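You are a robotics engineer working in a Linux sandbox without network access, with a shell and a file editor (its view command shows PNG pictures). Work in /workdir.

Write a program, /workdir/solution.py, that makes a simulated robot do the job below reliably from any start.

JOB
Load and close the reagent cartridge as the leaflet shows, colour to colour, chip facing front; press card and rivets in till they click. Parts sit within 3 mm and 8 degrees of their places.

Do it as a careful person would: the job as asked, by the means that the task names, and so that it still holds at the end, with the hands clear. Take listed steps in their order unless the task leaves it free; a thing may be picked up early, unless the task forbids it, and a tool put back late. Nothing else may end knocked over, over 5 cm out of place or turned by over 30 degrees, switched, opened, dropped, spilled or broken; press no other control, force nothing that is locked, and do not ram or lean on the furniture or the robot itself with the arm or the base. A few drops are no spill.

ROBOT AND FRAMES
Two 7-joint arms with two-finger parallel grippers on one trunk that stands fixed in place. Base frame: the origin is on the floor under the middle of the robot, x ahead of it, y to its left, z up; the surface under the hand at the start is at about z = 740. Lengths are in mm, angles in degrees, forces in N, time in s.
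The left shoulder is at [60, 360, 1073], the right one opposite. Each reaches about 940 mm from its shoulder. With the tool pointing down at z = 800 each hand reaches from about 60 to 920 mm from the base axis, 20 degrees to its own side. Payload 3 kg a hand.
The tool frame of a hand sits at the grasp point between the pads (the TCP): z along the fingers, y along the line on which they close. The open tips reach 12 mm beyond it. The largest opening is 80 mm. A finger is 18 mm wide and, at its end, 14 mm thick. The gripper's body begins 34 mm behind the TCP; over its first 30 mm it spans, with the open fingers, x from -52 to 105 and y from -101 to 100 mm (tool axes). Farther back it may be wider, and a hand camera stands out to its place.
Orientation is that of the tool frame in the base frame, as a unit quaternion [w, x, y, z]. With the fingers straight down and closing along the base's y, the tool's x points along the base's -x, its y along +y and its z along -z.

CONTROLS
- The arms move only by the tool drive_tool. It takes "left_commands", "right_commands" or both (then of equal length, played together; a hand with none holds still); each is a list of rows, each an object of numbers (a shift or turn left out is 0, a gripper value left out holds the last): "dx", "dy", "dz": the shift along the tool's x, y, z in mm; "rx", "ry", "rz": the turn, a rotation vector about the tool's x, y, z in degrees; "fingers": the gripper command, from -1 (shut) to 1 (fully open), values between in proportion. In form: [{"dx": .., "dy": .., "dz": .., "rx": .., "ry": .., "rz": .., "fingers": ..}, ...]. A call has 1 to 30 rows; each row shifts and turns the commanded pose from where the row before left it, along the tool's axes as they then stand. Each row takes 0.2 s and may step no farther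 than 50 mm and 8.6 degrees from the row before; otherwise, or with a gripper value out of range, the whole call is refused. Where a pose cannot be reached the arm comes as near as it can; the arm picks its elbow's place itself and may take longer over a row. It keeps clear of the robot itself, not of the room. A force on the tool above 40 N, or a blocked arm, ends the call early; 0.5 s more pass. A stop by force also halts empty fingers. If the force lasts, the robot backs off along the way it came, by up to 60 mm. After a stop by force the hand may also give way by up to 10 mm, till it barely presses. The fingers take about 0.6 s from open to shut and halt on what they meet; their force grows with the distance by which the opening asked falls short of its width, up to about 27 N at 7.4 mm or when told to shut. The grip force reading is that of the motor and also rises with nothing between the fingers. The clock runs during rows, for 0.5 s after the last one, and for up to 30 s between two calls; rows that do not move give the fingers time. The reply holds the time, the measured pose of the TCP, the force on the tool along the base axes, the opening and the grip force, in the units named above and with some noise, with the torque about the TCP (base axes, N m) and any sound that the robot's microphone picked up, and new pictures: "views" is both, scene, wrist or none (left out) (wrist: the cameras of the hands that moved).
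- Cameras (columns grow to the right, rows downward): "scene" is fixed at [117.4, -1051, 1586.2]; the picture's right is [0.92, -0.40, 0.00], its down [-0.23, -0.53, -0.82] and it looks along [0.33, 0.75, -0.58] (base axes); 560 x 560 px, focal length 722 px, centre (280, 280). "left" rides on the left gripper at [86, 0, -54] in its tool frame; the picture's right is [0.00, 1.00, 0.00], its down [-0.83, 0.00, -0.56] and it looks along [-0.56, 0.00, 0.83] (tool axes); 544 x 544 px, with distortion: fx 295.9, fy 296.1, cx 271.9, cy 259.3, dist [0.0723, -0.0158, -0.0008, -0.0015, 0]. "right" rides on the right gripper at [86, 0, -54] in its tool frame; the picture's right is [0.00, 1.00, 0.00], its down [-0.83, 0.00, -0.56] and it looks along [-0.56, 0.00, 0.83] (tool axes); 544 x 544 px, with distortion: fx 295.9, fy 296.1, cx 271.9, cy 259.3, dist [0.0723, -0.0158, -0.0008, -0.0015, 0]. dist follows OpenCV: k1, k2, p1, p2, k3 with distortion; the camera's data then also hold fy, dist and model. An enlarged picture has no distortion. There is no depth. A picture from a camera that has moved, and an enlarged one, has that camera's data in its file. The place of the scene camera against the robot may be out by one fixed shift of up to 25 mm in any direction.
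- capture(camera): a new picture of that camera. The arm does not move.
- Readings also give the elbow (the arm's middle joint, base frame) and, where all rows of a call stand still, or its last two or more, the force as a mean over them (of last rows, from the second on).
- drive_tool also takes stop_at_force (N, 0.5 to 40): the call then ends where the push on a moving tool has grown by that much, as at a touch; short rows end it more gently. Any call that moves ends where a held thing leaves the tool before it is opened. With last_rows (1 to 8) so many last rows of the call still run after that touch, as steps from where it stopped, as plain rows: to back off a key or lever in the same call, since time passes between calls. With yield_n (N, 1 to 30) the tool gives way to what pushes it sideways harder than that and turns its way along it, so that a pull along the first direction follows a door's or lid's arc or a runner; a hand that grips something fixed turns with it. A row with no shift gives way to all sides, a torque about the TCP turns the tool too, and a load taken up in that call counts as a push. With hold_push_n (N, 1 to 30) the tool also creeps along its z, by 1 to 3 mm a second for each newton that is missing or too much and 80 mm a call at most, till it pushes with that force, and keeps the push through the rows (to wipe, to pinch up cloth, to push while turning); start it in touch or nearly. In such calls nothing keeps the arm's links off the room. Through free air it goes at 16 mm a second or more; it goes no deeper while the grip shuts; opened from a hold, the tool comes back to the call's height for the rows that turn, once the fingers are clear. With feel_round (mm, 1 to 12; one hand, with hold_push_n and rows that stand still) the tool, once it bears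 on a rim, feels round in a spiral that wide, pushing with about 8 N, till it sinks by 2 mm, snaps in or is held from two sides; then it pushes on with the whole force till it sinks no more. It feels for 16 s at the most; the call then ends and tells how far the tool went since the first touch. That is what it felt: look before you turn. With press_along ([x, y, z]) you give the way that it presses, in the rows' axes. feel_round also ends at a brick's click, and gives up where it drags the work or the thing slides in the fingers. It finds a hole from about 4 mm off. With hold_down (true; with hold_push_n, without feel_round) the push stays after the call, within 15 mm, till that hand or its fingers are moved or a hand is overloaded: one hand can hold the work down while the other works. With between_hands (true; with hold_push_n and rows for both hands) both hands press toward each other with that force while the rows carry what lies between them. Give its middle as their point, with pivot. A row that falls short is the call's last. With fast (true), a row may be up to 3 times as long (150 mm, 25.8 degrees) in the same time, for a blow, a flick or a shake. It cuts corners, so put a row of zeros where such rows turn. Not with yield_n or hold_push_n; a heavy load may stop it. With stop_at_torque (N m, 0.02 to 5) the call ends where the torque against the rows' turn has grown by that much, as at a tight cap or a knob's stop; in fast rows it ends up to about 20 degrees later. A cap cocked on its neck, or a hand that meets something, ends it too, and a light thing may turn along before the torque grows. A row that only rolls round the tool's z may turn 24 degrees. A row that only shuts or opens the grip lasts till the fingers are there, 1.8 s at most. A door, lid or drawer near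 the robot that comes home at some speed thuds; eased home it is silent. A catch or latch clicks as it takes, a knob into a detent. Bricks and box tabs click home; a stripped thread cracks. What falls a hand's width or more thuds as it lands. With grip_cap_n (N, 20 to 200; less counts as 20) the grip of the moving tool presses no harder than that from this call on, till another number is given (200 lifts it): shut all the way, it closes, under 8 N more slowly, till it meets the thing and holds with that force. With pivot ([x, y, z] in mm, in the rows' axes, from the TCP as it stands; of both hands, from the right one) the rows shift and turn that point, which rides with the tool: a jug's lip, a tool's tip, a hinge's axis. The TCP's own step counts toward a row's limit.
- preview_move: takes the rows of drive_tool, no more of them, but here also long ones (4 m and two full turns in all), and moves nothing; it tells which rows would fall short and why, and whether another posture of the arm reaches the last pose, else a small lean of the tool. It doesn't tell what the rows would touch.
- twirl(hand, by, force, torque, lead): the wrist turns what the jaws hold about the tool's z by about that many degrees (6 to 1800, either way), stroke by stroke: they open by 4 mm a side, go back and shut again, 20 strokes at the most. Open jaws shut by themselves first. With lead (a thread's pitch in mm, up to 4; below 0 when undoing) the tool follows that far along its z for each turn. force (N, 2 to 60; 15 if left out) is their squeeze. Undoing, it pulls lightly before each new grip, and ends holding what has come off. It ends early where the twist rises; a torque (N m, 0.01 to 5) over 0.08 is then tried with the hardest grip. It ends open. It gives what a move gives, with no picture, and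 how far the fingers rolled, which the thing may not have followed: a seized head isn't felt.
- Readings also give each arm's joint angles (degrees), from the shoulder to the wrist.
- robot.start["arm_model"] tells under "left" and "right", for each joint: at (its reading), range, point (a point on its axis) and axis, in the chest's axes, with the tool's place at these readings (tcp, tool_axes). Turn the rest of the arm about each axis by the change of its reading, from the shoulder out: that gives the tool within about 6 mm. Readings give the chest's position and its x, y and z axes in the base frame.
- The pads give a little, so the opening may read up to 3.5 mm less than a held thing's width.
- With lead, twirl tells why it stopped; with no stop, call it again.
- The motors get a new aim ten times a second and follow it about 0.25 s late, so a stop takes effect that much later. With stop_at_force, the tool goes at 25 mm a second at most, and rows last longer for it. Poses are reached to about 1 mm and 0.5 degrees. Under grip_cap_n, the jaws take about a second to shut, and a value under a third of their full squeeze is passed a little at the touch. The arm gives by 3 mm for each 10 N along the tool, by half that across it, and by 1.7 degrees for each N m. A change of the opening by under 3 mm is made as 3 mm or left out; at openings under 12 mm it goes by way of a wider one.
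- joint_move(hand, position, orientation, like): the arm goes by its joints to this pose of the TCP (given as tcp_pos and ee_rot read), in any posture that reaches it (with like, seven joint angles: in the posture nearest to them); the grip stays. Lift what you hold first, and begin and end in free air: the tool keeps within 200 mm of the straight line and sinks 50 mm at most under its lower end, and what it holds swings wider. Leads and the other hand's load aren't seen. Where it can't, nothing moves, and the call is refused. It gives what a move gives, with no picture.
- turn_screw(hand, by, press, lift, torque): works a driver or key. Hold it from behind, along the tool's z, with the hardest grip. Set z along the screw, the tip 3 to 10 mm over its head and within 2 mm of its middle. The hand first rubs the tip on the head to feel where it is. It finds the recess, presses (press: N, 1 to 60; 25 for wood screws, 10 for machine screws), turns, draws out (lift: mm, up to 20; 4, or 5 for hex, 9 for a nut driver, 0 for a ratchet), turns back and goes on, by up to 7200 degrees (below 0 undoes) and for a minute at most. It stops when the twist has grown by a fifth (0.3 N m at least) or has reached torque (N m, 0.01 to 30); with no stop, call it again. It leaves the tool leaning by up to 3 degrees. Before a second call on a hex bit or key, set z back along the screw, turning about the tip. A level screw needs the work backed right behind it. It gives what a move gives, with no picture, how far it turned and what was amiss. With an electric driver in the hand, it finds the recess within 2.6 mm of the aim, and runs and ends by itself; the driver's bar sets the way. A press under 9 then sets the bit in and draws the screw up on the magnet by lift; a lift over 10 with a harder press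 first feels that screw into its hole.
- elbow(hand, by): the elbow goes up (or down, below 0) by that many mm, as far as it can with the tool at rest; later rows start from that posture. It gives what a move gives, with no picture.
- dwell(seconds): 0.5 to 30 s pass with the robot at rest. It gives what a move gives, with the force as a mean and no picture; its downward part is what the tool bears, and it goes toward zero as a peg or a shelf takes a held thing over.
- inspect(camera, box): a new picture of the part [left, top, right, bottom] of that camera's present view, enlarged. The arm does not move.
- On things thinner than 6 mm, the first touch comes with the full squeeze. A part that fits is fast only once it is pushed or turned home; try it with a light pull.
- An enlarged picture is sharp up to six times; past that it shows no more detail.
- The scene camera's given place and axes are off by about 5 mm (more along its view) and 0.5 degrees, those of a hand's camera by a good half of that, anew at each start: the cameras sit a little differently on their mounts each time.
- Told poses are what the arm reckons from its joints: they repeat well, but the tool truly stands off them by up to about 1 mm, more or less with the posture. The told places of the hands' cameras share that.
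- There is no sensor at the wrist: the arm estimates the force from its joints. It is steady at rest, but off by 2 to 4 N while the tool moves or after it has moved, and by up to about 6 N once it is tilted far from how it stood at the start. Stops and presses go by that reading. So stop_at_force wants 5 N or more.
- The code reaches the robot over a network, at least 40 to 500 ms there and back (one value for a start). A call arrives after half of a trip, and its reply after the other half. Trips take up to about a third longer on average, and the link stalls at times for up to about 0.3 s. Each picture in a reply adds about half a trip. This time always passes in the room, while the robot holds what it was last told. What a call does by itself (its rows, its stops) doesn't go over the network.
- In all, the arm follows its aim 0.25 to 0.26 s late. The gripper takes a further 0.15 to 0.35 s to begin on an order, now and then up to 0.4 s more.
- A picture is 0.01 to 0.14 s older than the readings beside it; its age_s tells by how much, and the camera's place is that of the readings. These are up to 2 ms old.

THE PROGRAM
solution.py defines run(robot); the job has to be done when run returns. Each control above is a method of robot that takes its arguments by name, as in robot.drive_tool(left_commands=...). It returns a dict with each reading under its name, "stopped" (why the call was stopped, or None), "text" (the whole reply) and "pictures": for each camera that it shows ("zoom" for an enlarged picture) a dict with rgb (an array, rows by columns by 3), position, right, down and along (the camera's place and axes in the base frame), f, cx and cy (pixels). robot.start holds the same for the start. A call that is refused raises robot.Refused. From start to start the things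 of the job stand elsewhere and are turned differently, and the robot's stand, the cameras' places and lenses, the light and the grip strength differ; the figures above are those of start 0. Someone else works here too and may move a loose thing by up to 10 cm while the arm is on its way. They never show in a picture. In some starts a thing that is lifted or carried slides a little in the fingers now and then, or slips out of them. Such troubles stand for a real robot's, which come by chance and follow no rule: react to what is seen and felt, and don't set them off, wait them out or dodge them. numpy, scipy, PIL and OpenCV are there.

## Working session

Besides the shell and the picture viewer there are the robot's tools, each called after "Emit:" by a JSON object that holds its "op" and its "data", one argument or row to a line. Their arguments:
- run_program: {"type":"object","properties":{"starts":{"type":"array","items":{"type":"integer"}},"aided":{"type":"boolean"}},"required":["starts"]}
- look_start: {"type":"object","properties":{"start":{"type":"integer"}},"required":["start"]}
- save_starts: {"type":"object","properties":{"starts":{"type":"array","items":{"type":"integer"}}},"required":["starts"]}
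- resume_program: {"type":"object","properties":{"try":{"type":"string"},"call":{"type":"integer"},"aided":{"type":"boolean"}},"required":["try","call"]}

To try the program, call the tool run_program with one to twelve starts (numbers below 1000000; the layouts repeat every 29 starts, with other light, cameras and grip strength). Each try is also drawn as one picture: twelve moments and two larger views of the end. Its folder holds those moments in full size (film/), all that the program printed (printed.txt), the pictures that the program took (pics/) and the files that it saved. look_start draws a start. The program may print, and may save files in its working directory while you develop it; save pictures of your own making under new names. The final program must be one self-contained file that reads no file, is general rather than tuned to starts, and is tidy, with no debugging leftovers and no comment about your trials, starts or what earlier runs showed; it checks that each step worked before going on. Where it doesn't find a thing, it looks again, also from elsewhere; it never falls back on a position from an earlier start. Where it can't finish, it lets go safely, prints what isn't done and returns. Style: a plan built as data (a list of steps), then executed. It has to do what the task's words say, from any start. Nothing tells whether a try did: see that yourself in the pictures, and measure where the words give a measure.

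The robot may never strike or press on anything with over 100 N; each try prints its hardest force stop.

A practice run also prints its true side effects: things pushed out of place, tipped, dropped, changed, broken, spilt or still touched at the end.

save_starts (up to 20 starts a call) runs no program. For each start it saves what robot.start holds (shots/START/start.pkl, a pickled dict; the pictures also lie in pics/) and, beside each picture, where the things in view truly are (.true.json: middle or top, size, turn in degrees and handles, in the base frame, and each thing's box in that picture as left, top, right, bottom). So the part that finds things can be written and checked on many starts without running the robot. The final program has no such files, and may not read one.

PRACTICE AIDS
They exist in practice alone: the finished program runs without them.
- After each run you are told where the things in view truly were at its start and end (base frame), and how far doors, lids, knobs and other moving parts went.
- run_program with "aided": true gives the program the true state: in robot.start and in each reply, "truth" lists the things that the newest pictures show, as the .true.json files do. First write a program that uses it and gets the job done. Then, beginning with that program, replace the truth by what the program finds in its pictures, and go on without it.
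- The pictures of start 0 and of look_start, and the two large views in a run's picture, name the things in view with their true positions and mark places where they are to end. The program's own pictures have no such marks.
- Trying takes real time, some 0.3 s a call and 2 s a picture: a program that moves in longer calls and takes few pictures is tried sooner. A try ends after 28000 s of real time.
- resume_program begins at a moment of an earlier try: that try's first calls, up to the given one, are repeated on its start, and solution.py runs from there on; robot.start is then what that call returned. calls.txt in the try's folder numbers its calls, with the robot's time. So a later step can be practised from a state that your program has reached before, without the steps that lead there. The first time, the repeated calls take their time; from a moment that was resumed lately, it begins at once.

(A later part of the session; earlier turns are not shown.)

```bash
cd /workdir && cat src/a_base.py src/c_parts.py src/h_search.py
```

```text
"""Load and close the reagent cartridge.

Lengths are in mm, angles in degrees unless a name says otherwise, poses are 4 x 4 matrices.
"""
import itertools
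from contextlib import contextmanager, suppress
from dataclasses import dataclass, field
from functools import cache, cached_property

import cv2
import numpy as np
from numpy.linalg import inv, norm
from scipy.optimize import linear_sum_assignment, linprog
from scipy.spatial.transform import Rotation


class Trouble(Exception):
    """A step did not work out; the text says what was seen or felt."""


# ---------------------------------------------------------------- poses

UP = np.array([0.0, 0.0, 1.0])


def pose(position=(0, 0, 0), axes=np.eye(3)):
    matrix = np.eye(4)
    matrix[:3, :3], matrix[:3, 3] = axes, position
    return matrix


def shift(x=0.0, y=0.0, z=0.0):
    return pose((x, y, z))


def turn(axis, degrees):
    return pose(axes=Rotation.from_euler(axis, degrees, degrees=True).as_matrix())


def raised(matrix, height):
    return shift(z=height) @ matrix


def moved(matrix, points):
    return np.asarray(points) @ matrix[:3, :3].T + matrix[:3, 3]


def unit(vectors):
    return vectors / np.maximum(norm(vectors, axis=-1, keepdims=True), 1e-9)


def rotation_vector(axes):
    return Rotation.from_matrix(axes).as_rotvec(degrees=True)


def angle(a, b):
    return np.degrees(np.arccos(np.clip(unit(a) @ unit(b), -1, 1)))


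def heading(vector):
    return np.degrees(np.arctan2(vector[1], vector[0]))


def gap(a, b):
    """Distance and angle between two poses."""
    return norm(a[:3, 3] - b[:3, 3]), norm(rotation_vector(a[:3, :3].T @ b[:3, :3]))


def between(a, b, share):
    part = Rotation.from_rotvec(share * rotation_vector(a[:3, :3].T @ b[:3, :3]), degrees=True)
    return pose(a[:3, 3] + share * (b[:3, 3] - a[:3, 3]), a[:3, :3] @ part.as_matrix())


def nudged(matrix, change, pivot):
    """The pose after a small shift (change[:3]) and turn (change[3:], radians) about the pivot."""
    axes = Rotation.from_rotvec(change[3:]).as_matrix()
    return pose(pivot + change[:3] - axes @ pivot, axes) @ matrix


FINGERS_DOWN = turn("y", 180)


# ---------------------------------------------------------------- the parts

@dataclass(eq=False)
class Grip:
    """How the hand sits on a part."""
    tool: np.ndarray     # in the part's axes
    width: float
    penalty: float = 0.0


def grip(width, height, lean=0, out=0.0, across=0.0, skew=0, spin=0, penalty=0.0):
    """The pads' middle at that height and so far off the part's axis, the hand leaning from the axis toward x."""
    middle = turn("z", spin) @ shift(out, across, height)
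    return Grip(middle @ turn("y", lean) @ FINGERS_DOWN @ turn("z", skew) @ shift(z=-3), width, penalty)


def low_grip(width, height, lean, depth, **more):
    """A grip from above on a lying part, the fingertips staying just short of that far below its axis."""
    tilt = np.radians(lean)
    return grip(width, height, lean, max(1.5 + 9 * (abs(np.cos(tilt)) + abs(np.sin(tilt))) - depth, 0), **more)


def round_grips(radius, length, top, side):
    """Grips on the cap of a round part, standing or lying, and clumsier ones that free it from a tight place."""
    width, depths = 2 * radius, ((radius - 0.5, 1.5), (radius - 4, 3))
    along = ((side - 2, 90), (side + 4, 90), (0.6 * length, 90), (side, 70), (side + 2, 100), (side - 5, 110))
    return [grip(width, top), grip(width, top + 3, penalty=1),
            *[grip(width, top + 2, lean, skew=skew, penalty=1.5) for lean in (20, 40) for skew in (0, 180)],
            *[low_grip(width, side, lean, radius - 0.3) for lean in (60, 70)],
            low_grip(width, side, 48, radius - 0.3, skew=180, penalty=0.9),
            *[low_grip(width, height, lean, depth, skew=skew, penalty=penalty)
              for depth, penalty in depths for skew in (0, 180) for height, lean in along],
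            *[low_grip(length, length / 2, 90, depth, across=across, skew=skew, penalty=penalty + 0.5)
              for depth, penalty in depths for across in (-4, 0, 4) for skew in (90, -90)],
            grip(width, length - 14, 150, 3.5, penalty=1)]


def tipped(degrees):
    return turn("y", -degrees)


UPRIGHT, ON_SIDE, ON_EDGE, ON_HEAD = np.eye(4), tipped(90), turn("x", 90), tipped(180)
END_FOR_END = [UPRIGHT, ON_HEAD]


@dataclass(eq=False)
class Kind:
    """What parts of one sort share."""
    shape: Shape
    symmetry: int        # the least turn about its own axis, in degrees, that leaves it alike; 0 if it is round
    rests: list          # the attitudes in which it is searched for, the likelier first
    lookalikes: list     # turns about its middle that leave its outline much the same
    grips: list
    stances: list        # the attitudes in which it may be set down on the way
    holders: list = ()   # the holes and stands, in bench axes, that hold it upright
    step: int = 2        # how finely pictures are searched for it
    catch: float = 0.0   # how far above its seat the catch begins, if it clicks in


COVERS = Kind(COVER, 360, [UPRIGHT], [UPRIGHT, turn("z", 180)],
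              [*[grip(14, 15, out=4, skew=skew) for skew in (0, 180)],
               *[grip(52, 15, out=18.5, skew=skew, penalty=1) for skew in (90, -90)]], [], step=6)
TANKS = Kind(TANK, 180, [UPRIGHT, ON_SIDE, ON_EDGE], [turn("x", 90 * count) for count in range(4)],
             [grip(56, 45), grip(56, 42, 60, 2), grip(56, 42, 70, 2), grip(56, 14, 150, 3, penalty=1),
              *[grip(56, 46, lean, skew=skew, penalty=1.5) for lean in (20, 40) for skew in (0, 180)],
              *[grip(28, 45, out=out, spin=90, penalty=2) for out in (-15, 0, 15)],
              *[grip(28, 45, lean, 10, skew=skew, spin=90, penalty=2.5) for lean in (20, 40) for skew in (0, 180)],
              *[grip(56, height, lean, 8, skew=skew, penalty=1.5) for skew in (0, 180)
                for height, lean in ((12, 90), (28, 90), (43, 90), (35, 70), (20, 110), (12, 120))],
              *[grip(55, 27.5, 90, 8, across, skew, penalty=2) for across in (-14, 0, 14) for skew in (90, -90)],
              *[grip(28, height, 90, 17, skew=skew, spin=90, penalty=2) for height in (14, 41) for skew in (0, 180)],
              *[grip(28, 42, lean, 16, spin=90) for lean in (60, 70)]],
             [UPRIGHT, ON_SIDE, ON_EDGE, tipped(100)], step=3)
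VIALS = Kind(VIAL, 0, [UPRIGHT, tipped(88.5)], END_FOR_END, round_grips(9, 55, 46, 45), [UPRIGHT, tipped(88.5)],
             [shift(*hole, 2) for hole in VIAL_HOLES])
TUBES = Kind(TUBE, 0, [UPRIGHT, tipped(88.5)], END_FOR_END, round_grips(6.6, 45, 39, 38), [UPRIGHT, tipped(88.5)],
             [shift(*TUBE_STAND, 2)])
CARDS = Kind(CARD, 360, [UPRIGHT, ON_EDGE], [a @ b for a in END_FOR_END for b in (UPRIGHT, turn("z", 180))],
             [*[grip(4, 31, skew=skew) for skew in (0, 180)],
              *[low_grip(30, 30, lean, 2.5, spin=spin) for lean in (60, 70) for spin in (90, -90)],
              *[low_grip(30, 32, 42, 2.5, skew=180, spin=spin, penalty=0.9) for spin in (90, -90)],
              *[low_grip(30, 6, lean, 2.5, skew=skew, spin=spin, penalty=3)
                for lean, skew in ((115, 180), (132, 0)) for spin in (90, -90)],
              *[low_grip(30 + 6 * (skew % 180 > 0), 18, 90, 2.5, skew=skew, spin=spin, penalty=1.5)
                for skew in range(0, 360, 90) for spin in (90, -90)]],
             [ON_EDGE, inv(ON_EDGE)], [shift(*CARD_STAND)], catch=4.5)
RIVETS = Kind(RIVET, 0, [ON_SIDE, ON_HEAD, tipped(102)], [UPRIGHT],
              [*round_grips(8.4, 25, 23.5, 22),
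               *[low_grip(6, 2.5, 90, 8, skew=skew, penalty=2.5) for skew in (0, 180)]],
              [ON_SIDE, tipped(105)], [shift(*hole, 3.8) for hole in RIVET_HOLES], catch=4)
KINDS = [COVERS, TANKS, VIALS, TUBES, CARDS, RIVETS]

CAP_COLOURS = {"red": (204, 63, 50), "orange": (205, 117, 46), "yellow": (210, 184, 65), "green": (50, 140, 72),
               "blue": (44, 99, 165), "purple": (126, 86, 176), "pink": (227, 142, 167), "brown": (112, 75, 42),
               "teal": (33, 135, 131), "black": (32, 36, 35), "cream": (215, 207, 180)}


@dataclass(eq=False)
class Part:
    """One part: where it belongs (bench axes), and where it is as far as that is known (base axes)."""
    name: str
    kind: Kind
    seat: np.ndarray
    colour: tuple = None
    pose: np.ndarray = None
    trace: np.ndarray = None     # the pose that it had when it was last lost
    clicked: bool = False
    mishaps: list = field(default_factory=list)      # the arm and the grip of each move that went wrong

    @property
    def shape(self):
        return self.kind.shape

    @property
    def middle(self):
        return moved(self.pose, self.shape.centre)

    def lose(self):
        if self.pose is not None:
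            self.trace, self.pose = self.pose, None


def make_parts():
    return [*[Part(f"{colour} tank", TANKS, shift(*bay, 4.7), CAP_COLOURS[colour]) for colour, bay in BAYS.items()],
            *[Part(f"{colour} vial", VIALS, shift(*well, 4.7), CAP_COLOURS[colour]) for colour, well in WELLS.items()],
            Part("chip card", CARDS, shift(*SLOT, 20)),
            Part("library tube", TUBES, shift(*SOCKET, 15)),
            Part("cover", COVERS, shift(z=61)),
            *[Part(f"{corner} rivet", RIVETS, shift(*post, 52.5)) for corner, post in POSTS.items()]]


# ---------------------------------------------------------------- finding the parts

def doubled_slopes(tones):
    """The slopes of a colour picture as complex numbers, squared so that rising and falling edges are alike."""
    across, down = (cv2.Sobel(tones, cv2.CV_32F, *order, scale=1 / 8) for order in ((1, 0), (0, 1)))
    return ((across + 1j * down) ** 2).sum(2)


@cache
def sketch(shape, *sight):
    """A sparse outline of the shape as it looks from about that direction."""
    return shape.outline(np.eye(4), shape.centre + 260 * unit(np.array(sight)), 1.8 * shape.spacing)[:2]


class EdgeMap:
    """A picture laid flat on the bench, in cells of a millimetre: how clear an edge is in each of eight directions."""

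    def __init__(self, picture, height):
        self.picture = picture
        rays = np.c_[(np.array([[0, 0], [0, 1], [1, 0], [1, 1]]) * picture.size - picture.middle) / picture.f, np.ones(4)]
        rays = rays @ picture.camera[:3, :3].T
        rays[:, 2] = np.minimum(rays[:, 2], -0.55 * norm(rays, axis=1))
        level = turn("z", heading(picture.camera[:3, 0]))
        corners = moved(inv(level), picture.eye + rays * (height - picture.eye[2]) / rays[:, 2:])
        self.plane, self.size = level @ pose(corners.min(0)), np.ptp(corners, axis=0)[:2].astype(int)
        self.eye = moved(inv(self.plane), picture.eye)
        x, y = (np.arange(2 * side) / 2 - 0.25 for side in self.size)
        points = moved(self.plane, np.stack(np.meshgrid(x, y, [0.0]), -1)[:, :, 0])
        tones = sample(picture.tones, picture.project(points)[0])
        fine, soft = (doubled_slopes(cv2.GaussianBlur(tones, (0, 0), blur)) for blur in (0.6, 2.5))
        sharp = np.maximum(abs(fine) ** 0.5 - abs(soft) ** 0.5, 0)
        strength = sharp ** 2 / (sharp ** 2 + (0.6 + picture.grain) ** 2)
        self.shown = picture.shows(points)[::2, ::2]
        layers = []
        for direction in np.arange(8) * np.pi / 4:
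            layer = (strength * ((1 + np.cos(np.angle(fine) - direction)) / 2) ** 6).astype("f4")
            layer = cv2.blur(cv2.dilate(layer, np.ones((5, 5))), (3, 3))[::2, ::2]
            layers.append(np.pad(np.where(self.shown, layer, 0.25), 1, constant_values=0.25))
        self.layers = (255 * np.array(layers)).astype("u1")

    def scores(self, layers, shape, attitude, xs, ys):
        """How well the shape's outline meets edges with the shape at each place of a small grid."""
        middle = np.array([xs.mean(), ys.mean(), 0])
        eye = self.eye
        sight = np.rint(7 * unit(eye - middle - moved(attitude, shape.centre)) @ attitude[:3, :3])
        points, normals = sketch(shape, *sight.tolist())
        points, normals = moved(attitude, points) + middle, normals @ attitude[:3, :3].T
        stretch = (eye[2] / (eye[2] - points[:, 2]))[:, None]
        columns, rows = (
            np.rint(eye[axis] + (points[:, [axis]] + places - middle[axis] - eye[axis]) * stretch + 1).astype("i4")
            .clip(0, self.size[axis] + 1) for axis, places in enumerate((xs, ys)))
        layer = np.rint(heading(normals.T) / 22.5).astype("i4") % 8
        rows = (layer[:, None] * layers.shape[1] + rows) * layers.shape[2]
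        return layers.ravel().take(rows[:, :, None] + columns[:, None]).sum(0, dtype="i4") / (255 * len(points))

    def search(self, shape, attitudes, step):
        """The places where the shape shows well in one of the attitudes: (score, pose) for each."""
        layers = np.array([cv2.dilate(layer, np.ones((step - 1, step - 1))) for layer in self.layers])
        xs, ys = (np.arange(0, side, step) for side in self.size)
        scores = np.zeros((len(attitudes), len(ys), len(xs)), "f4")
        for top, left in itertools.product(range(0, len(ys), 40), range(0, len(xs), 40)):
            rows, columns = slice(top, top + 40), slice(left, left + 40)
            if self.shown[::step, ::step][rows, columns].any():
                scores[:, rows, columns] = [self.scores(layers, shape, attitude, xs[columns], ys[rows])
                                            for attitude in attitudes]
        best, which = scores.max(0), scores.argmax(0)
        peaks = np.argwhere((best >= cv2.dilate(best, np.ones((7, 7)))) & (best > 0.36))
        return [(float(best[row, column]), self.plane @ shift(xs[column], ys[row]) @ attitudes[which[row, column]])
                for row, column in peaks]


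def resting(shape, attitude):
    """The pose of the shape in that attitude, on the plane z = 0 and with its middle over the origin."""
    middle = moved(attitude, shape.centre)
    return shift(-middle[0], -middle[1], -moved(attitude, shape.corners)[:, 2].min()) @ attitude


def headings(kind, attitude):
    """The part at rest in that attitude, turned in steps through all headings that look different."""
    span = kind.symmetry if abs(attitude[2, 2]) > 0.9 else 360
    count = max(1, round(span * kind.shape.radius / (110 * kind.step)))
    return [turn("z", span * index / count) @ resting(kind.shape, attitude) for index in range(count)]


def paints(shape, matrix, pictures, others):
    """For each painted solid, its colour just inside its outline; None where no picture shows it."""
    seen = [[] for _ in shape.solids]
    for picture in pictures:
        points, normals, owners = picture.outline(shape, matrix, others)
        for index, colours in enumerate(seen):
            inner = (points - 1.8 * normals)[owners == index]
            if len(inner) > 3:
                colours.append(np.median(sample(picture.rgb, picture.project(inner)[0][None])[0], axis=0))
    return [np.median(colours, axis=0) if colours else None for colours in seen]


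def painted_right(shape, colours):
    tests = {"light": lambda colour: colour.mean() > 55 and norm(chroma(colour)) < 0.65,
             "dark": lambda colour: colour.mean() < 85 and np.ptp(colour) < 20,
             "green": lambda colour: 10 < colour[1] - colour[0] < 4 * (colour[1] - colour[2] - 2),
             "vivid": lambda colour: norm(chroma(colour)) > 0.6}
    return all(tests[solid.paint](colour) for solid, colour in zip(shape.solids, colours)
               if solid.paint in tests and colour is not None)


def colour_gap(a, b):
    """How unlike two colours are, in units of what light and camera do to one."""
    a, b = (np.log(np.add(colour, 15)) for colour in (a, b))
    return norm([(a[0] - a[1] - b[0] + b[1]) / 0.1, (a[2] - a[1] - b[2] + b[1]) / 0.2, (a.max() - b.max()) / 0.25])


def overlap(shape, matrix, solids):
    """The share of the shape that lies well inside any of the solids."""
    points = moved(matrix, shape.centre + 0.7 * (shape.skin[::3] - shape.centre))
    inside = np.zeros(len(points), bool)
    for solid in solids:
        if norm(solid.centre - points[0]) < solid.radius + 2 * shape.radius:
            normals, offsets = solid.faces
            inside |= (points @ normals.T - offsets).max(1) < 0
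    return inside.mean()


def examine(kind, guess, pictures, others, least=0.0):
    """Fit a part near the guess in those pictures that show it; of its look-alike attitudes, the best comes first."""
    shape = kind.shape
    pictures = [picture for picture in pictures if picture.shows(moved(guess, shape.centre), -shape.radius)]
    first = fit(shape, guess, pictures, spread([5, 5, 4], [4, 4, 8]), others, (3 + kind.step, 3, 1.5, 0.8), slack=0.6)
    if first.quality < least:
        return [first]
    middle = pose(shape.centre)
    fits = [fit(shape, first.pose @ middle @ change @ inv(middle), pictures, spread([3] * 3, [4] * 3), others,
                (3, 1.5, 0.8), slack=0.6) for change in kind.lookalikes]
    return sorted(fits, key=lambda result: -result.evidence)


def guesses(bench, kind, rest, maps):
    """Poses near which the edge maps show a part in that attitude, on something that can bear it; the best first."""
    shape, solids = kind.shape, bench.obstacles()
    attitudes, found = headings(kind, rest), []
    for edges in maps:
        eye, level = edges.picture.eye, edges.plane[2, 3]
        for score, guess in sorted(edges.search(shape, attitudes, kind.step), key=lambda peak: -peak[0])[:20]:
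            middle = moved(guess, shape.centre)
            step = bench.floor(middle, solids) - level
            if abs(step) < 10 and painted_right(shape, paints(shape, guess, [edges.picture], [])):
                found.append((score, pose((eye - middle) * step / (eye[2] - middle[2])) @ guess))
    return [guess for _, guess in sorted(found, key=lambda peak: -peak[0])]


def distinct(shape, sightings):
    """Of sightings that overlap, only the best."""
    chosen = []
    for fits, colours in sorted(sightings, key=lambda sighting: -sighting[0][0].quality):
        if overlap(shape, fits[0].pose, [solid for other, _ in chosen for solid in shape.at(other[0].pose)]) < 0.2:
            chosen.append((fits, colours))
    return chosen


def find_kind(bench, missing, pictures, maps):
    """Things that look like the missing parts, all of one kind: for each, its fits and its colours."""
    kind, known, sightings = missing[0].kind, bench.obstacles(), []
    shape, holes = kind.shape, [bench.board @ holder for holder in kind.holders]
    holes += [raised(bench.frame @ part.seat, height)
              for part in missing if part.trace is not None for height in (0, 6, 14, 28)]
    for rest in [None, *kind.rests]:
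        if sum(fits[0].quality > 0.66 for fits, _ in sightings) >= len(missing):
            break
        tried = []
        for guess in holes if rest is None else guesses(bench, kind, rest, maps):
            others = known + [solid for fits, _ in sightings if fits[0].quality > 0.66 for solid in shape.at(fits[0].pose)]
            if rest is not None and (len(tried) >= 10 + 5 * len(missing) or overlap(shape, guess, others) > 0.3):
                continue
            if any(np.all(np.less(gap(guess, other), (4, 20))) for other in tried):
                continue
            tried.append(guess)
            fits = examine(kind, guess, pictures, others, least=0.35)
            best = fits[0]
            if best.quality > 0.5 and best.shown.sum() > 0.6 and (best.shown > 0.15).sum() > 1:
                colours = paints(shape, best.pose, pictures, others)
                if painted_right(shape, colours) and overlap(shape, best.pose, bench.loose()) < 0.2:
                    sightings = distinct(shape, sightings + [(fits, colours)])
    return sightings


def find_parts(bench, pictures, levels=(-4,)):
    """Search the pictures for the parts whose place is not known; levels are the heights on which they may lie.

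    Gives the parts that were found but might be the other way round.
    """
    maps = [EdgeMap(picture, bench.frame[2, 3] + level) for picture in pictures for level in levels]
    doubtful = []
    for kind in KINDS:
        missing = [part for part in bench.parts if part.kind is kind and part.pose is None]
        sightings = find_kind(bench, missing, pictures, maps) if missing else []
        costs = np.zeros((len(missing), len(sightings)))
        for (row, part), (column, (fits, colours)) in itertools.product(enumerate(missing), enumerate(sightings)):
            mismatch = 0 if not part.colour else np.inf if colours[1] is None else colour_gap(colours[1], part.colour)
            if mismatch < 7 and fits[0].quality - 0.03 * mismatch > 0.5:
                costs[row, column] = mismatch ** 2 / 4 - 30 * fits[0].quality
        for row, column in zip(*linear_sum_assignment(costs)):
            if costs[row, column] < 0:
                best, *rivals = sightings[column][0]
                missing[row].pose = best.pose
                if rivals and best.evidence - rivals[0].evidence < 25:
                    doubtful.append(missing[row])
    return doubtful
```

```bash
cd /workdir && cat src/i_watch.py src/j_plan.py
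```

```text
# ---------------------------------------------------------------- keeping track of the parts

SURVEY = np.array([(u, -170) for u in range(-420, 381, 160)] + [(u, 35) for u in range(380, -421, -160)])
LEVELS = (-4, 18, 35, 62)


def scan(bench, places, rolls=(-55, 55), radius=125, distance=270, **more):
    """Pictures of each place (base axes) from different sides."""
    pictures = []
    for index, place in enumerate(places):
        for roll in rolls[::(-1) ** index]:
            with suppress(Trouble):
                pictures.append(bench.look(place, radius, roll, distance, **more))
    return pictures


def review(bench, pictures):
    """Count those loose parts as lost that the pictures should show and do not."""
    for part in bench.parts:
        if part.pose is not None and not bench.is_seated(part):
            near = [picture for picture in pictures if picture.shows(part.middle)]
            result = fit(part.shape, part.pose, near, spread([3] * 3, [3] * 3), bench.obstacles(part), slack=0.6)
            if result.shown.sum() > 0.8 and result.quality < 0.4:
                part.lose()


def make_sure(bench, part):
    """Tell by a closer look from the side which way round a part is; a tie goes to the least turn since it was lost."""
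    def merit(result):
        return result.evidence - (gap(result.pose, part.trace)[1] / 15 if part.trace is not None else 0)

    pictures = scan(bench, [part.middle], (-35, 35), part.shape.radius + 15, 200 + part.shape.radius, slant=42)
    best = max(examine(part.kind, part.pose, pictures, bench.obstacles(part)), key=merit)
    if best.quality > 0.45:
        part.pose = best.pose


def take_in(bench, pictures, levels):
    for part in find_parts(bench, pictures, levels):
        make_sure(bench, part)


def search(bench, wanted):
    """Look for the lost ones of the wanted parts: where they were last, round about, then everywhere."""
    lost = [part for part in wanted if part.pose is None and part.trace is not None]
    traces = np.reshape([bench.local(moved(part.trace, part.shape.centre))[:2] for part in lost], (-1, 2))
    around = (traces[:, None] + [(-90, -90), (90, -90), (90, 90), (-90, 90)]).reshape(-1, 2)
    rounds = [(traces, (-55, 55)), (around, (-55, 55)), (SURVEY + (80, 45), (-80, 25)), (SURVEY * (1.3, 1.2), (-20, 85))]
    pictures = []
    for places, rolls in rounds:
        if len(places) and any(part.pose is None for part in wanted):
            fresh = scan(bench, [bench.point(u, np.clip(v, -260, 110), 15) for u, v in places], rolls)
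            pictures = pictures[-10:] + fresh
            review(bench, fresh)
            take_in(bench, pictures, LEVELS)


def survey(bench):
    """Look over the whole bench."""
    pictures = scan(bench, [bench.point(u, v, 15) for u, v in SURVEY])
    bench.board = fit(FIXTURES, bench.frame, pictures, spread([2, 2, 0.1], [0.02, 0.02, 0.6]), pivot=np.zeros(3)).pose
    leaflet = find_leaflet(bench, bench.album + pictures)
    if leaflet is not None:
        bench.leaflet = leaflet
    take_in(bench, pictures, LEVELS[:1])
    search(bench, bench.parts)


def spot_check(bench, part, arm, prior):
    """Bring the part's pose up to date by a picture from where the hand is; tells by how much it was out."""
    picture = arm.picture(part.middle, part.shape.radius + 20)
    result = fit(part.shape, part.pose, [picture], prior, bench.obstacles(part), (5, 3, 1.5, 0.8), slack=0.05)
    if result.shown[0] < 0.2:
        return 0.0
    if result.found[0] < 0.42:
        part.lose()
        raise Trouble(f"the {part.name} does not show where it should be")
    before, part.pose = part.middle, result.pose
    return norm(part.middle - before)


def inspect_seats(bench, parts):
    """Look at the cartridge from three sides and measure it and the parts in it anew."""
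    pictures = scan(bench, [bench.point(0, 0, 55)], (-75, 0, 75), 135, 220, arm=bench.hands[0])
    result = fit(CARTRIDGE, bench.frame, pictures, spread([2, 2, 0.5], [0.1, 0.1, 1]), bench.loose(), (2, 1, 0.6))
    if result.quality > 0.5:
        bench.frame = bench.hands[0].frame = result.pose
    for part in parts:
        if part.pose is not None:
            result = fit(part.shape, part.pose, pictures, spread([2, 2, 4], [3] * 3), bench.obstacles(part))
            if result.quality > 0.42:
                part.pose = result.pose
            elif result.shown.sum() > 0.3:
                part.lose()


# ---------------------------------------------------------------- choosing grips

HOVER = 65.0         # how far above its grip the hand waits and looks
ONE_HALT = 10.0      # about what it costs to set a part down and take it anew


@dataclass
class Move:
    """One hand takes a part at the start pose and lets go of it at the goal (poses of the part, base axes)."""
    cost: float
    part: Part
    arm: Arm
    grip: Grip
    start: np.ndarray
    goal: np.ndarray
    seats: bool = False
    drags: bool = False
    held: np.ndarray = None      # the tool's pose in the part's axes, as last measured


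def alike(kind, matrix):
    """The poses in which the part looks as it does in this one; a round one that lies has its x axis up."""
    first = 0 if kind.symmetry or abs(matrix[2, 2]) > 0.999 else heading(matrix[2, :2])
    step = kind.symmetry or (15 if abs(matrix[2, 2]) > 0.8 else 360)
    return np.array([matrix @ turn("z", first + spin) for spin in range(0, 360, step)])


def grounded(bench, part):
    """The part's pose, settled on what bears it, which takes the small errors out of its measured height and tilt."""
    shape = part.shape
    for holder in [*part.kind.holders, raised(part.seat, part.kind.catch)]:
        away = bench.local(part.middle) - moved(holder, shape.centre)
        if norm(away) < 5:
            return raised(part.pose, -away[2])
    middle = moved(part.pose, shape.skin.mean(0))
    levers = moved(part.pose, np.r_[shape.skin, shape.corners]) - middle
    points = middle + levers - 1.5 * unit(levers * [1, 1, 0])
    tops = np.array([solid.top(points[:, :2]) for solid in bench.obstacles(part)])
    gaps = points[:, 2] - np.where(tops < points[:, 2] + 4.5, tops, 0).max(0, initial=0)
    for sway in (0.12, 0):
        rest = linprog([1, 0, 0], np.c_[-np.ones(len(gaps)), -levers[:, 1], levers[:, 0]], gaps,
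                       bounds=[(-4, 5), (-sway, sway), (-sway, sway)])
        if rest.success and rest.x[0] > -3.9 and abs(rest.x[1:]).max() < 0.11:
            return nudged(part.pose, np.r_[0, 0, rest.x, 0], middle)
    return part.pose


def least_opening(hold, tools):
    """How far the fingers must open to come straight down round the part."""
    return hold.width and min(hold.width + 5 + 45 * abs(tools[..., 2, 1]).max(), 80)


def holds(bench, poses, choices, obstacles):
    """For each choice of (arm, grip) that fits any of the part's poses among the obstacles: the cost with each."""
    tightness = {}
    for hold in dict.fromkeys(hold for _, hold in choices):
        tools = poses @ hold.tool
        heel = abs(tools[:, 2, 1])
        level = (tools[:, 2, 2] < -0.25) & (heel < np.clip(heel.min() + 0.05, 0.24, 0.6))
        tightness[hold] = np.where(level, 3 * heel, np.inf)
        if level.any():
            points, needs = hand_skin(least_opening(hold, tools[level]))
            tightness[hold][level] += crowding(carried(tools[level], points), needs, obstacles)
    found = {}
    for arm in bench.hands:
        own = [hold for other, hold in choices if other is arm]
        costs = np.reshape([tightness[hold] for hold in own], (len(own), len(poses)))
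        fits = np.isfinite(costs)
        if fits.any():
            tools = np.array([poses @ hold.tool for hold in own])[fits]
            costs[fits] += bench.effort(arm, np.r_[tools, raised(tools, HOVER)], obstacles).reshape(2, -1).max(0)
            found.update({(arm, hold): row for hold, row in zip(own, costs) if np.isfinite(row).any()})
    return found


def best_of(found, poses):
    """For each choice, its least cost and the pose that goes with it."""
    return {choice: (costs.min(), poses[costs.argmin()]) for choice, costs in found.items() if costs.min() < np.inf}


def dislike(part, arm, hold):
    return hold.penalty + 0.4 * arm.parked + 0.5 * part.mishaps.count((arm, hold)) ** 2


def joined(part, starts, goals, **more):
    """The cheapest move with a choice that fits at both ends, or None."""
    return cheapest(Move(starts[choice][0] + cost + dislike(part, *choice), part, *choice, starts[choice][1], goal, **more)
                    for choice, (cost, goal) in goals.items() if choice in starts)


def cheapest(moves):
    return min(filter(None, moves), key=lambda move: move.cost, default=None)


def free_spots(bench, part):
    """A few points far apart on which the part can be set down with room about it."""
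    grid = np.array(list(itertools.product(range(-440, 441, 20), range(-200, 61, 20), [-100.0])))
    points = moved(bench.frame, grid)
    room = np.min([solid.clearance(points) for solid in bench.obstacles(part) if solid.high[2] > bench.frame[2, 3] + 2], 0)
    inward = -MAT.clearance(grid)
    room[abs(inward) < part.shape.radius + 12] = 0
    points[:, 2] = bench.frame[2, 3] - MAT_THICKNESS * (inward < 0)
    merit, spots = np.minimum(room, 90) + 15 * (inward > 0), []
    while len(spots) < 7 and room.max() > part.shape.radius + 15:
        spots.append(points[np.where(room > part.shape.radius + 15, merit, -1).argmax()])
        room[norm(points - spots[-1], axis=1) < 120] = 0
    return spots


def halts(bench, part):
    """The places where the part can be left on its way: the poses that it may have there, and what that costs."""
    turns = np.array([turn("z", yaw) for yaw in range(0, 360, 20)])
    start = (part.trace if part.pose is None else part.pose)[:3, 3]
    return [(pose(spot) @ turns @ resting(part.shape, stance),
             3 + (norm(spot - start) + norm(spot - bench.frame[:3, 3])) / 500)
            for spot in free_spots(bench, part) for stance in part.kind.stances]


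def seat_goals(bench, part, choices):
    """For the choices that can put the part into its seat, the cost and the pose.

    The slot also holds the card back to front, so that the next grip can turn it round.
    """
    poses, extra = alike(part.kind, raised(bench.frame @ part.seat, part.kind.catch)), 0
    if part.kind is CARDS:
        poses, extra = np.r_[poses, poses @ turn("z", 180)], np.array([0, 6])
    found = holds(bench, poses, choices, bench.obstacles(part))
    return best_of({choice: costs + extra for choice, costs in found.items()}, poses)


def all_choices(bench, part):
    return list(itertools.product(bench.hands, part.kind.grips))


def plan_onward(bench, part, starts, may_seat=True, must_gain=False):
    """The best move from those starts: into the seat, or else to a place from which the next grip leads on."""
    moves = [joined(part, starts, seat_goals(bench, part, starts), seats=True) if may_seat else None]
    if moves[0] and moves[0].cost < 7:
        return moves[0]
    obstacles, choices = bench.obstacles(part), all_choices(bench, part)
    remaining = {(arm, hold): ONE_HALT for arm, hold in choices if hold.penalty < 1}
    remaining.update({choice: cost for choice, (cost, _) in seat_goals(bench, part, choices).items()})
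    present = min(cost + dislike(part, *choice) + remaining.get(choice, 2 * ONE_HALT) for choice, (cost, _) in starts.items())
    for poses, cost in halts(bench, part):
        drops, topples = holds(bench, poses, starts, obstacles), poses[0, 2, 2] < -0.1
        onward = np.full(len(poses), (1.5 if topples else 3) * ONE_HALT)
        if drops and not topples:
            for choice, costs in holds(bench, poses, remaining, obstacles).items():
                onward = np.minimum(onward, costs + choice[1].penalty + remaining[choice])
        if must_gain:
            onward[onward > present - 3] = np.inf
        moves.append(joined(part, starts, best_of({choice: row + cost + onward for choice, row in drops.items()}, poses)))
    return cheapest(moves)


def starts_for(bench, part, *without):
    """The ways to take the part where it is, were those other parts gone."""
    poses = alike(part.kind, grounded(bench, part))
    obstacles = bench.obstacles(part, *without) + part.shape.at(poses[0])
    return best_of(holds(bench, poses, all_choices(bench, part), obstacles), poses)


def plan_move(bench, part, may_seat=True):
    starts = starts_for(bench, part)
    return plan_onward(bench, part, starts, may_seat, must_gain=may_seat) if starts else None


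def plan_room(bench, part):
    """A move that takes away a neighbour for which the fingers cannot get at the part."""
    near = [other for other in bench.parts
            if other is not part and other.kind.stances and other.pose is not None and not bench.is_seated(other)]
    near = sorted(near, key=lambda other: norm(other.middle - part.middle))[:5]
    for count in range(len(near) + 1):
        if starts_for(bench, part, *near[:count]):
            return plan_move(bench, near[count - 1], may_seat=False) if count else None
    return None


def plan_drag(bench, part):
    """A move that draws a lying part out of a tight or far place, with the shut fingertips on its top."""
    start, obstacles = grounded(bench, part), bench.obstacles(part)
    points = moved(start, part.shape.skin)
    top = points[points[:, 2] > points[:, 2].max() - 1].mean(0)
    ways = np.concatenate([length * circle(16) @ bench.frame[:3, :3].T for length in (16, 32, 50, 80, 130)])
    free = np.isfinite(sum(crowding(points + share * ways[:, None], -2.0, obstacles) for share in np.arange(1, 6) / 5))
    ways = ways[free & (bench.local(top + 1.5 * ways)[:, 1] > min(-245, bench.local(top)[1]))]
    touches = [*itertools.product([0], (0, -7, 7), (0, -10, 10)), *itertools.product((25, 45, 65), [-9], [0]), (-25, 9, 0)]
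    spot = inv(start) @ pose(top, bench.frame[:3, :3])
    tips = [Grip(spot @ turn("z", yaw) @ turn("y", lean) @ FINGERS_DOWN @ shift(-x, -y, -12), 0, norm([lean / 2, x, y]) / 10)
            for lean, x, y in touches for yaw in np.arange(0, 360, 22.5)]
    starts = best_of(holds(bench, start[None], list(itertools.product(bench.hands, tips)), obstacles), start[None])
    starts = dict(sorted(starts.items(), key=lambda item: item[1][0] + item[0][1].penalty)[:8])
    if not starts or not len(ways) or np.ptp(points[:, 2]) > 40:
        return None
    poses = np.array([pose(way) @ start for way in ways])
    onward = 12 + norm(poses[:, :3, 3] - (500, 0, TABLE_HEIGHT), axis=1) / 20 - norm(top - (500, 0, TABLE_HEIGHT)) / 20
    for spin in inv(start) @ alike(part.kind, start)[:2]:
        found = holds(bench, poses @ spin, all_choices(bench, part), obstacles)
        onward = np.min([onward, *[costs + 3 * hold.penalty for (_, hold), costs in found.items()]], axis=0)
    costs = 7 + onward + norm(ways, axis=1) / 30
    goals = {choice: row + costs for choice, row in holds(bench, poses, starts, obstacles).items()}
    return joined(part, starts, best_of(goals, poses), drags=True)


def next_move(bench, parts):
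    """A move that brings one of the parts on, the first if it is easy; failing that, one that makes room."""
    moves = []
    for part in parts:
        moves.append(plan_move(bench, part))
        if moves[-1] and moves[-1].cost < 5:
            return moves[-1]
    move = cheapest(moves)
    if move and len(move.part.mishaps) > 1 and abs(move.start[2, 2]) < 0.5:
        return cheapest([move, plan_drag(bench, move.part)])
    move = move or next(filter(None, (plan(bench, part) for plan in (plan_room, plan_drag) for part in parts)), None)
    if move is None:
        parts[0].lose()
        raise Trouble(f"no grip fits on the {parts[0].name}")
    return move
```

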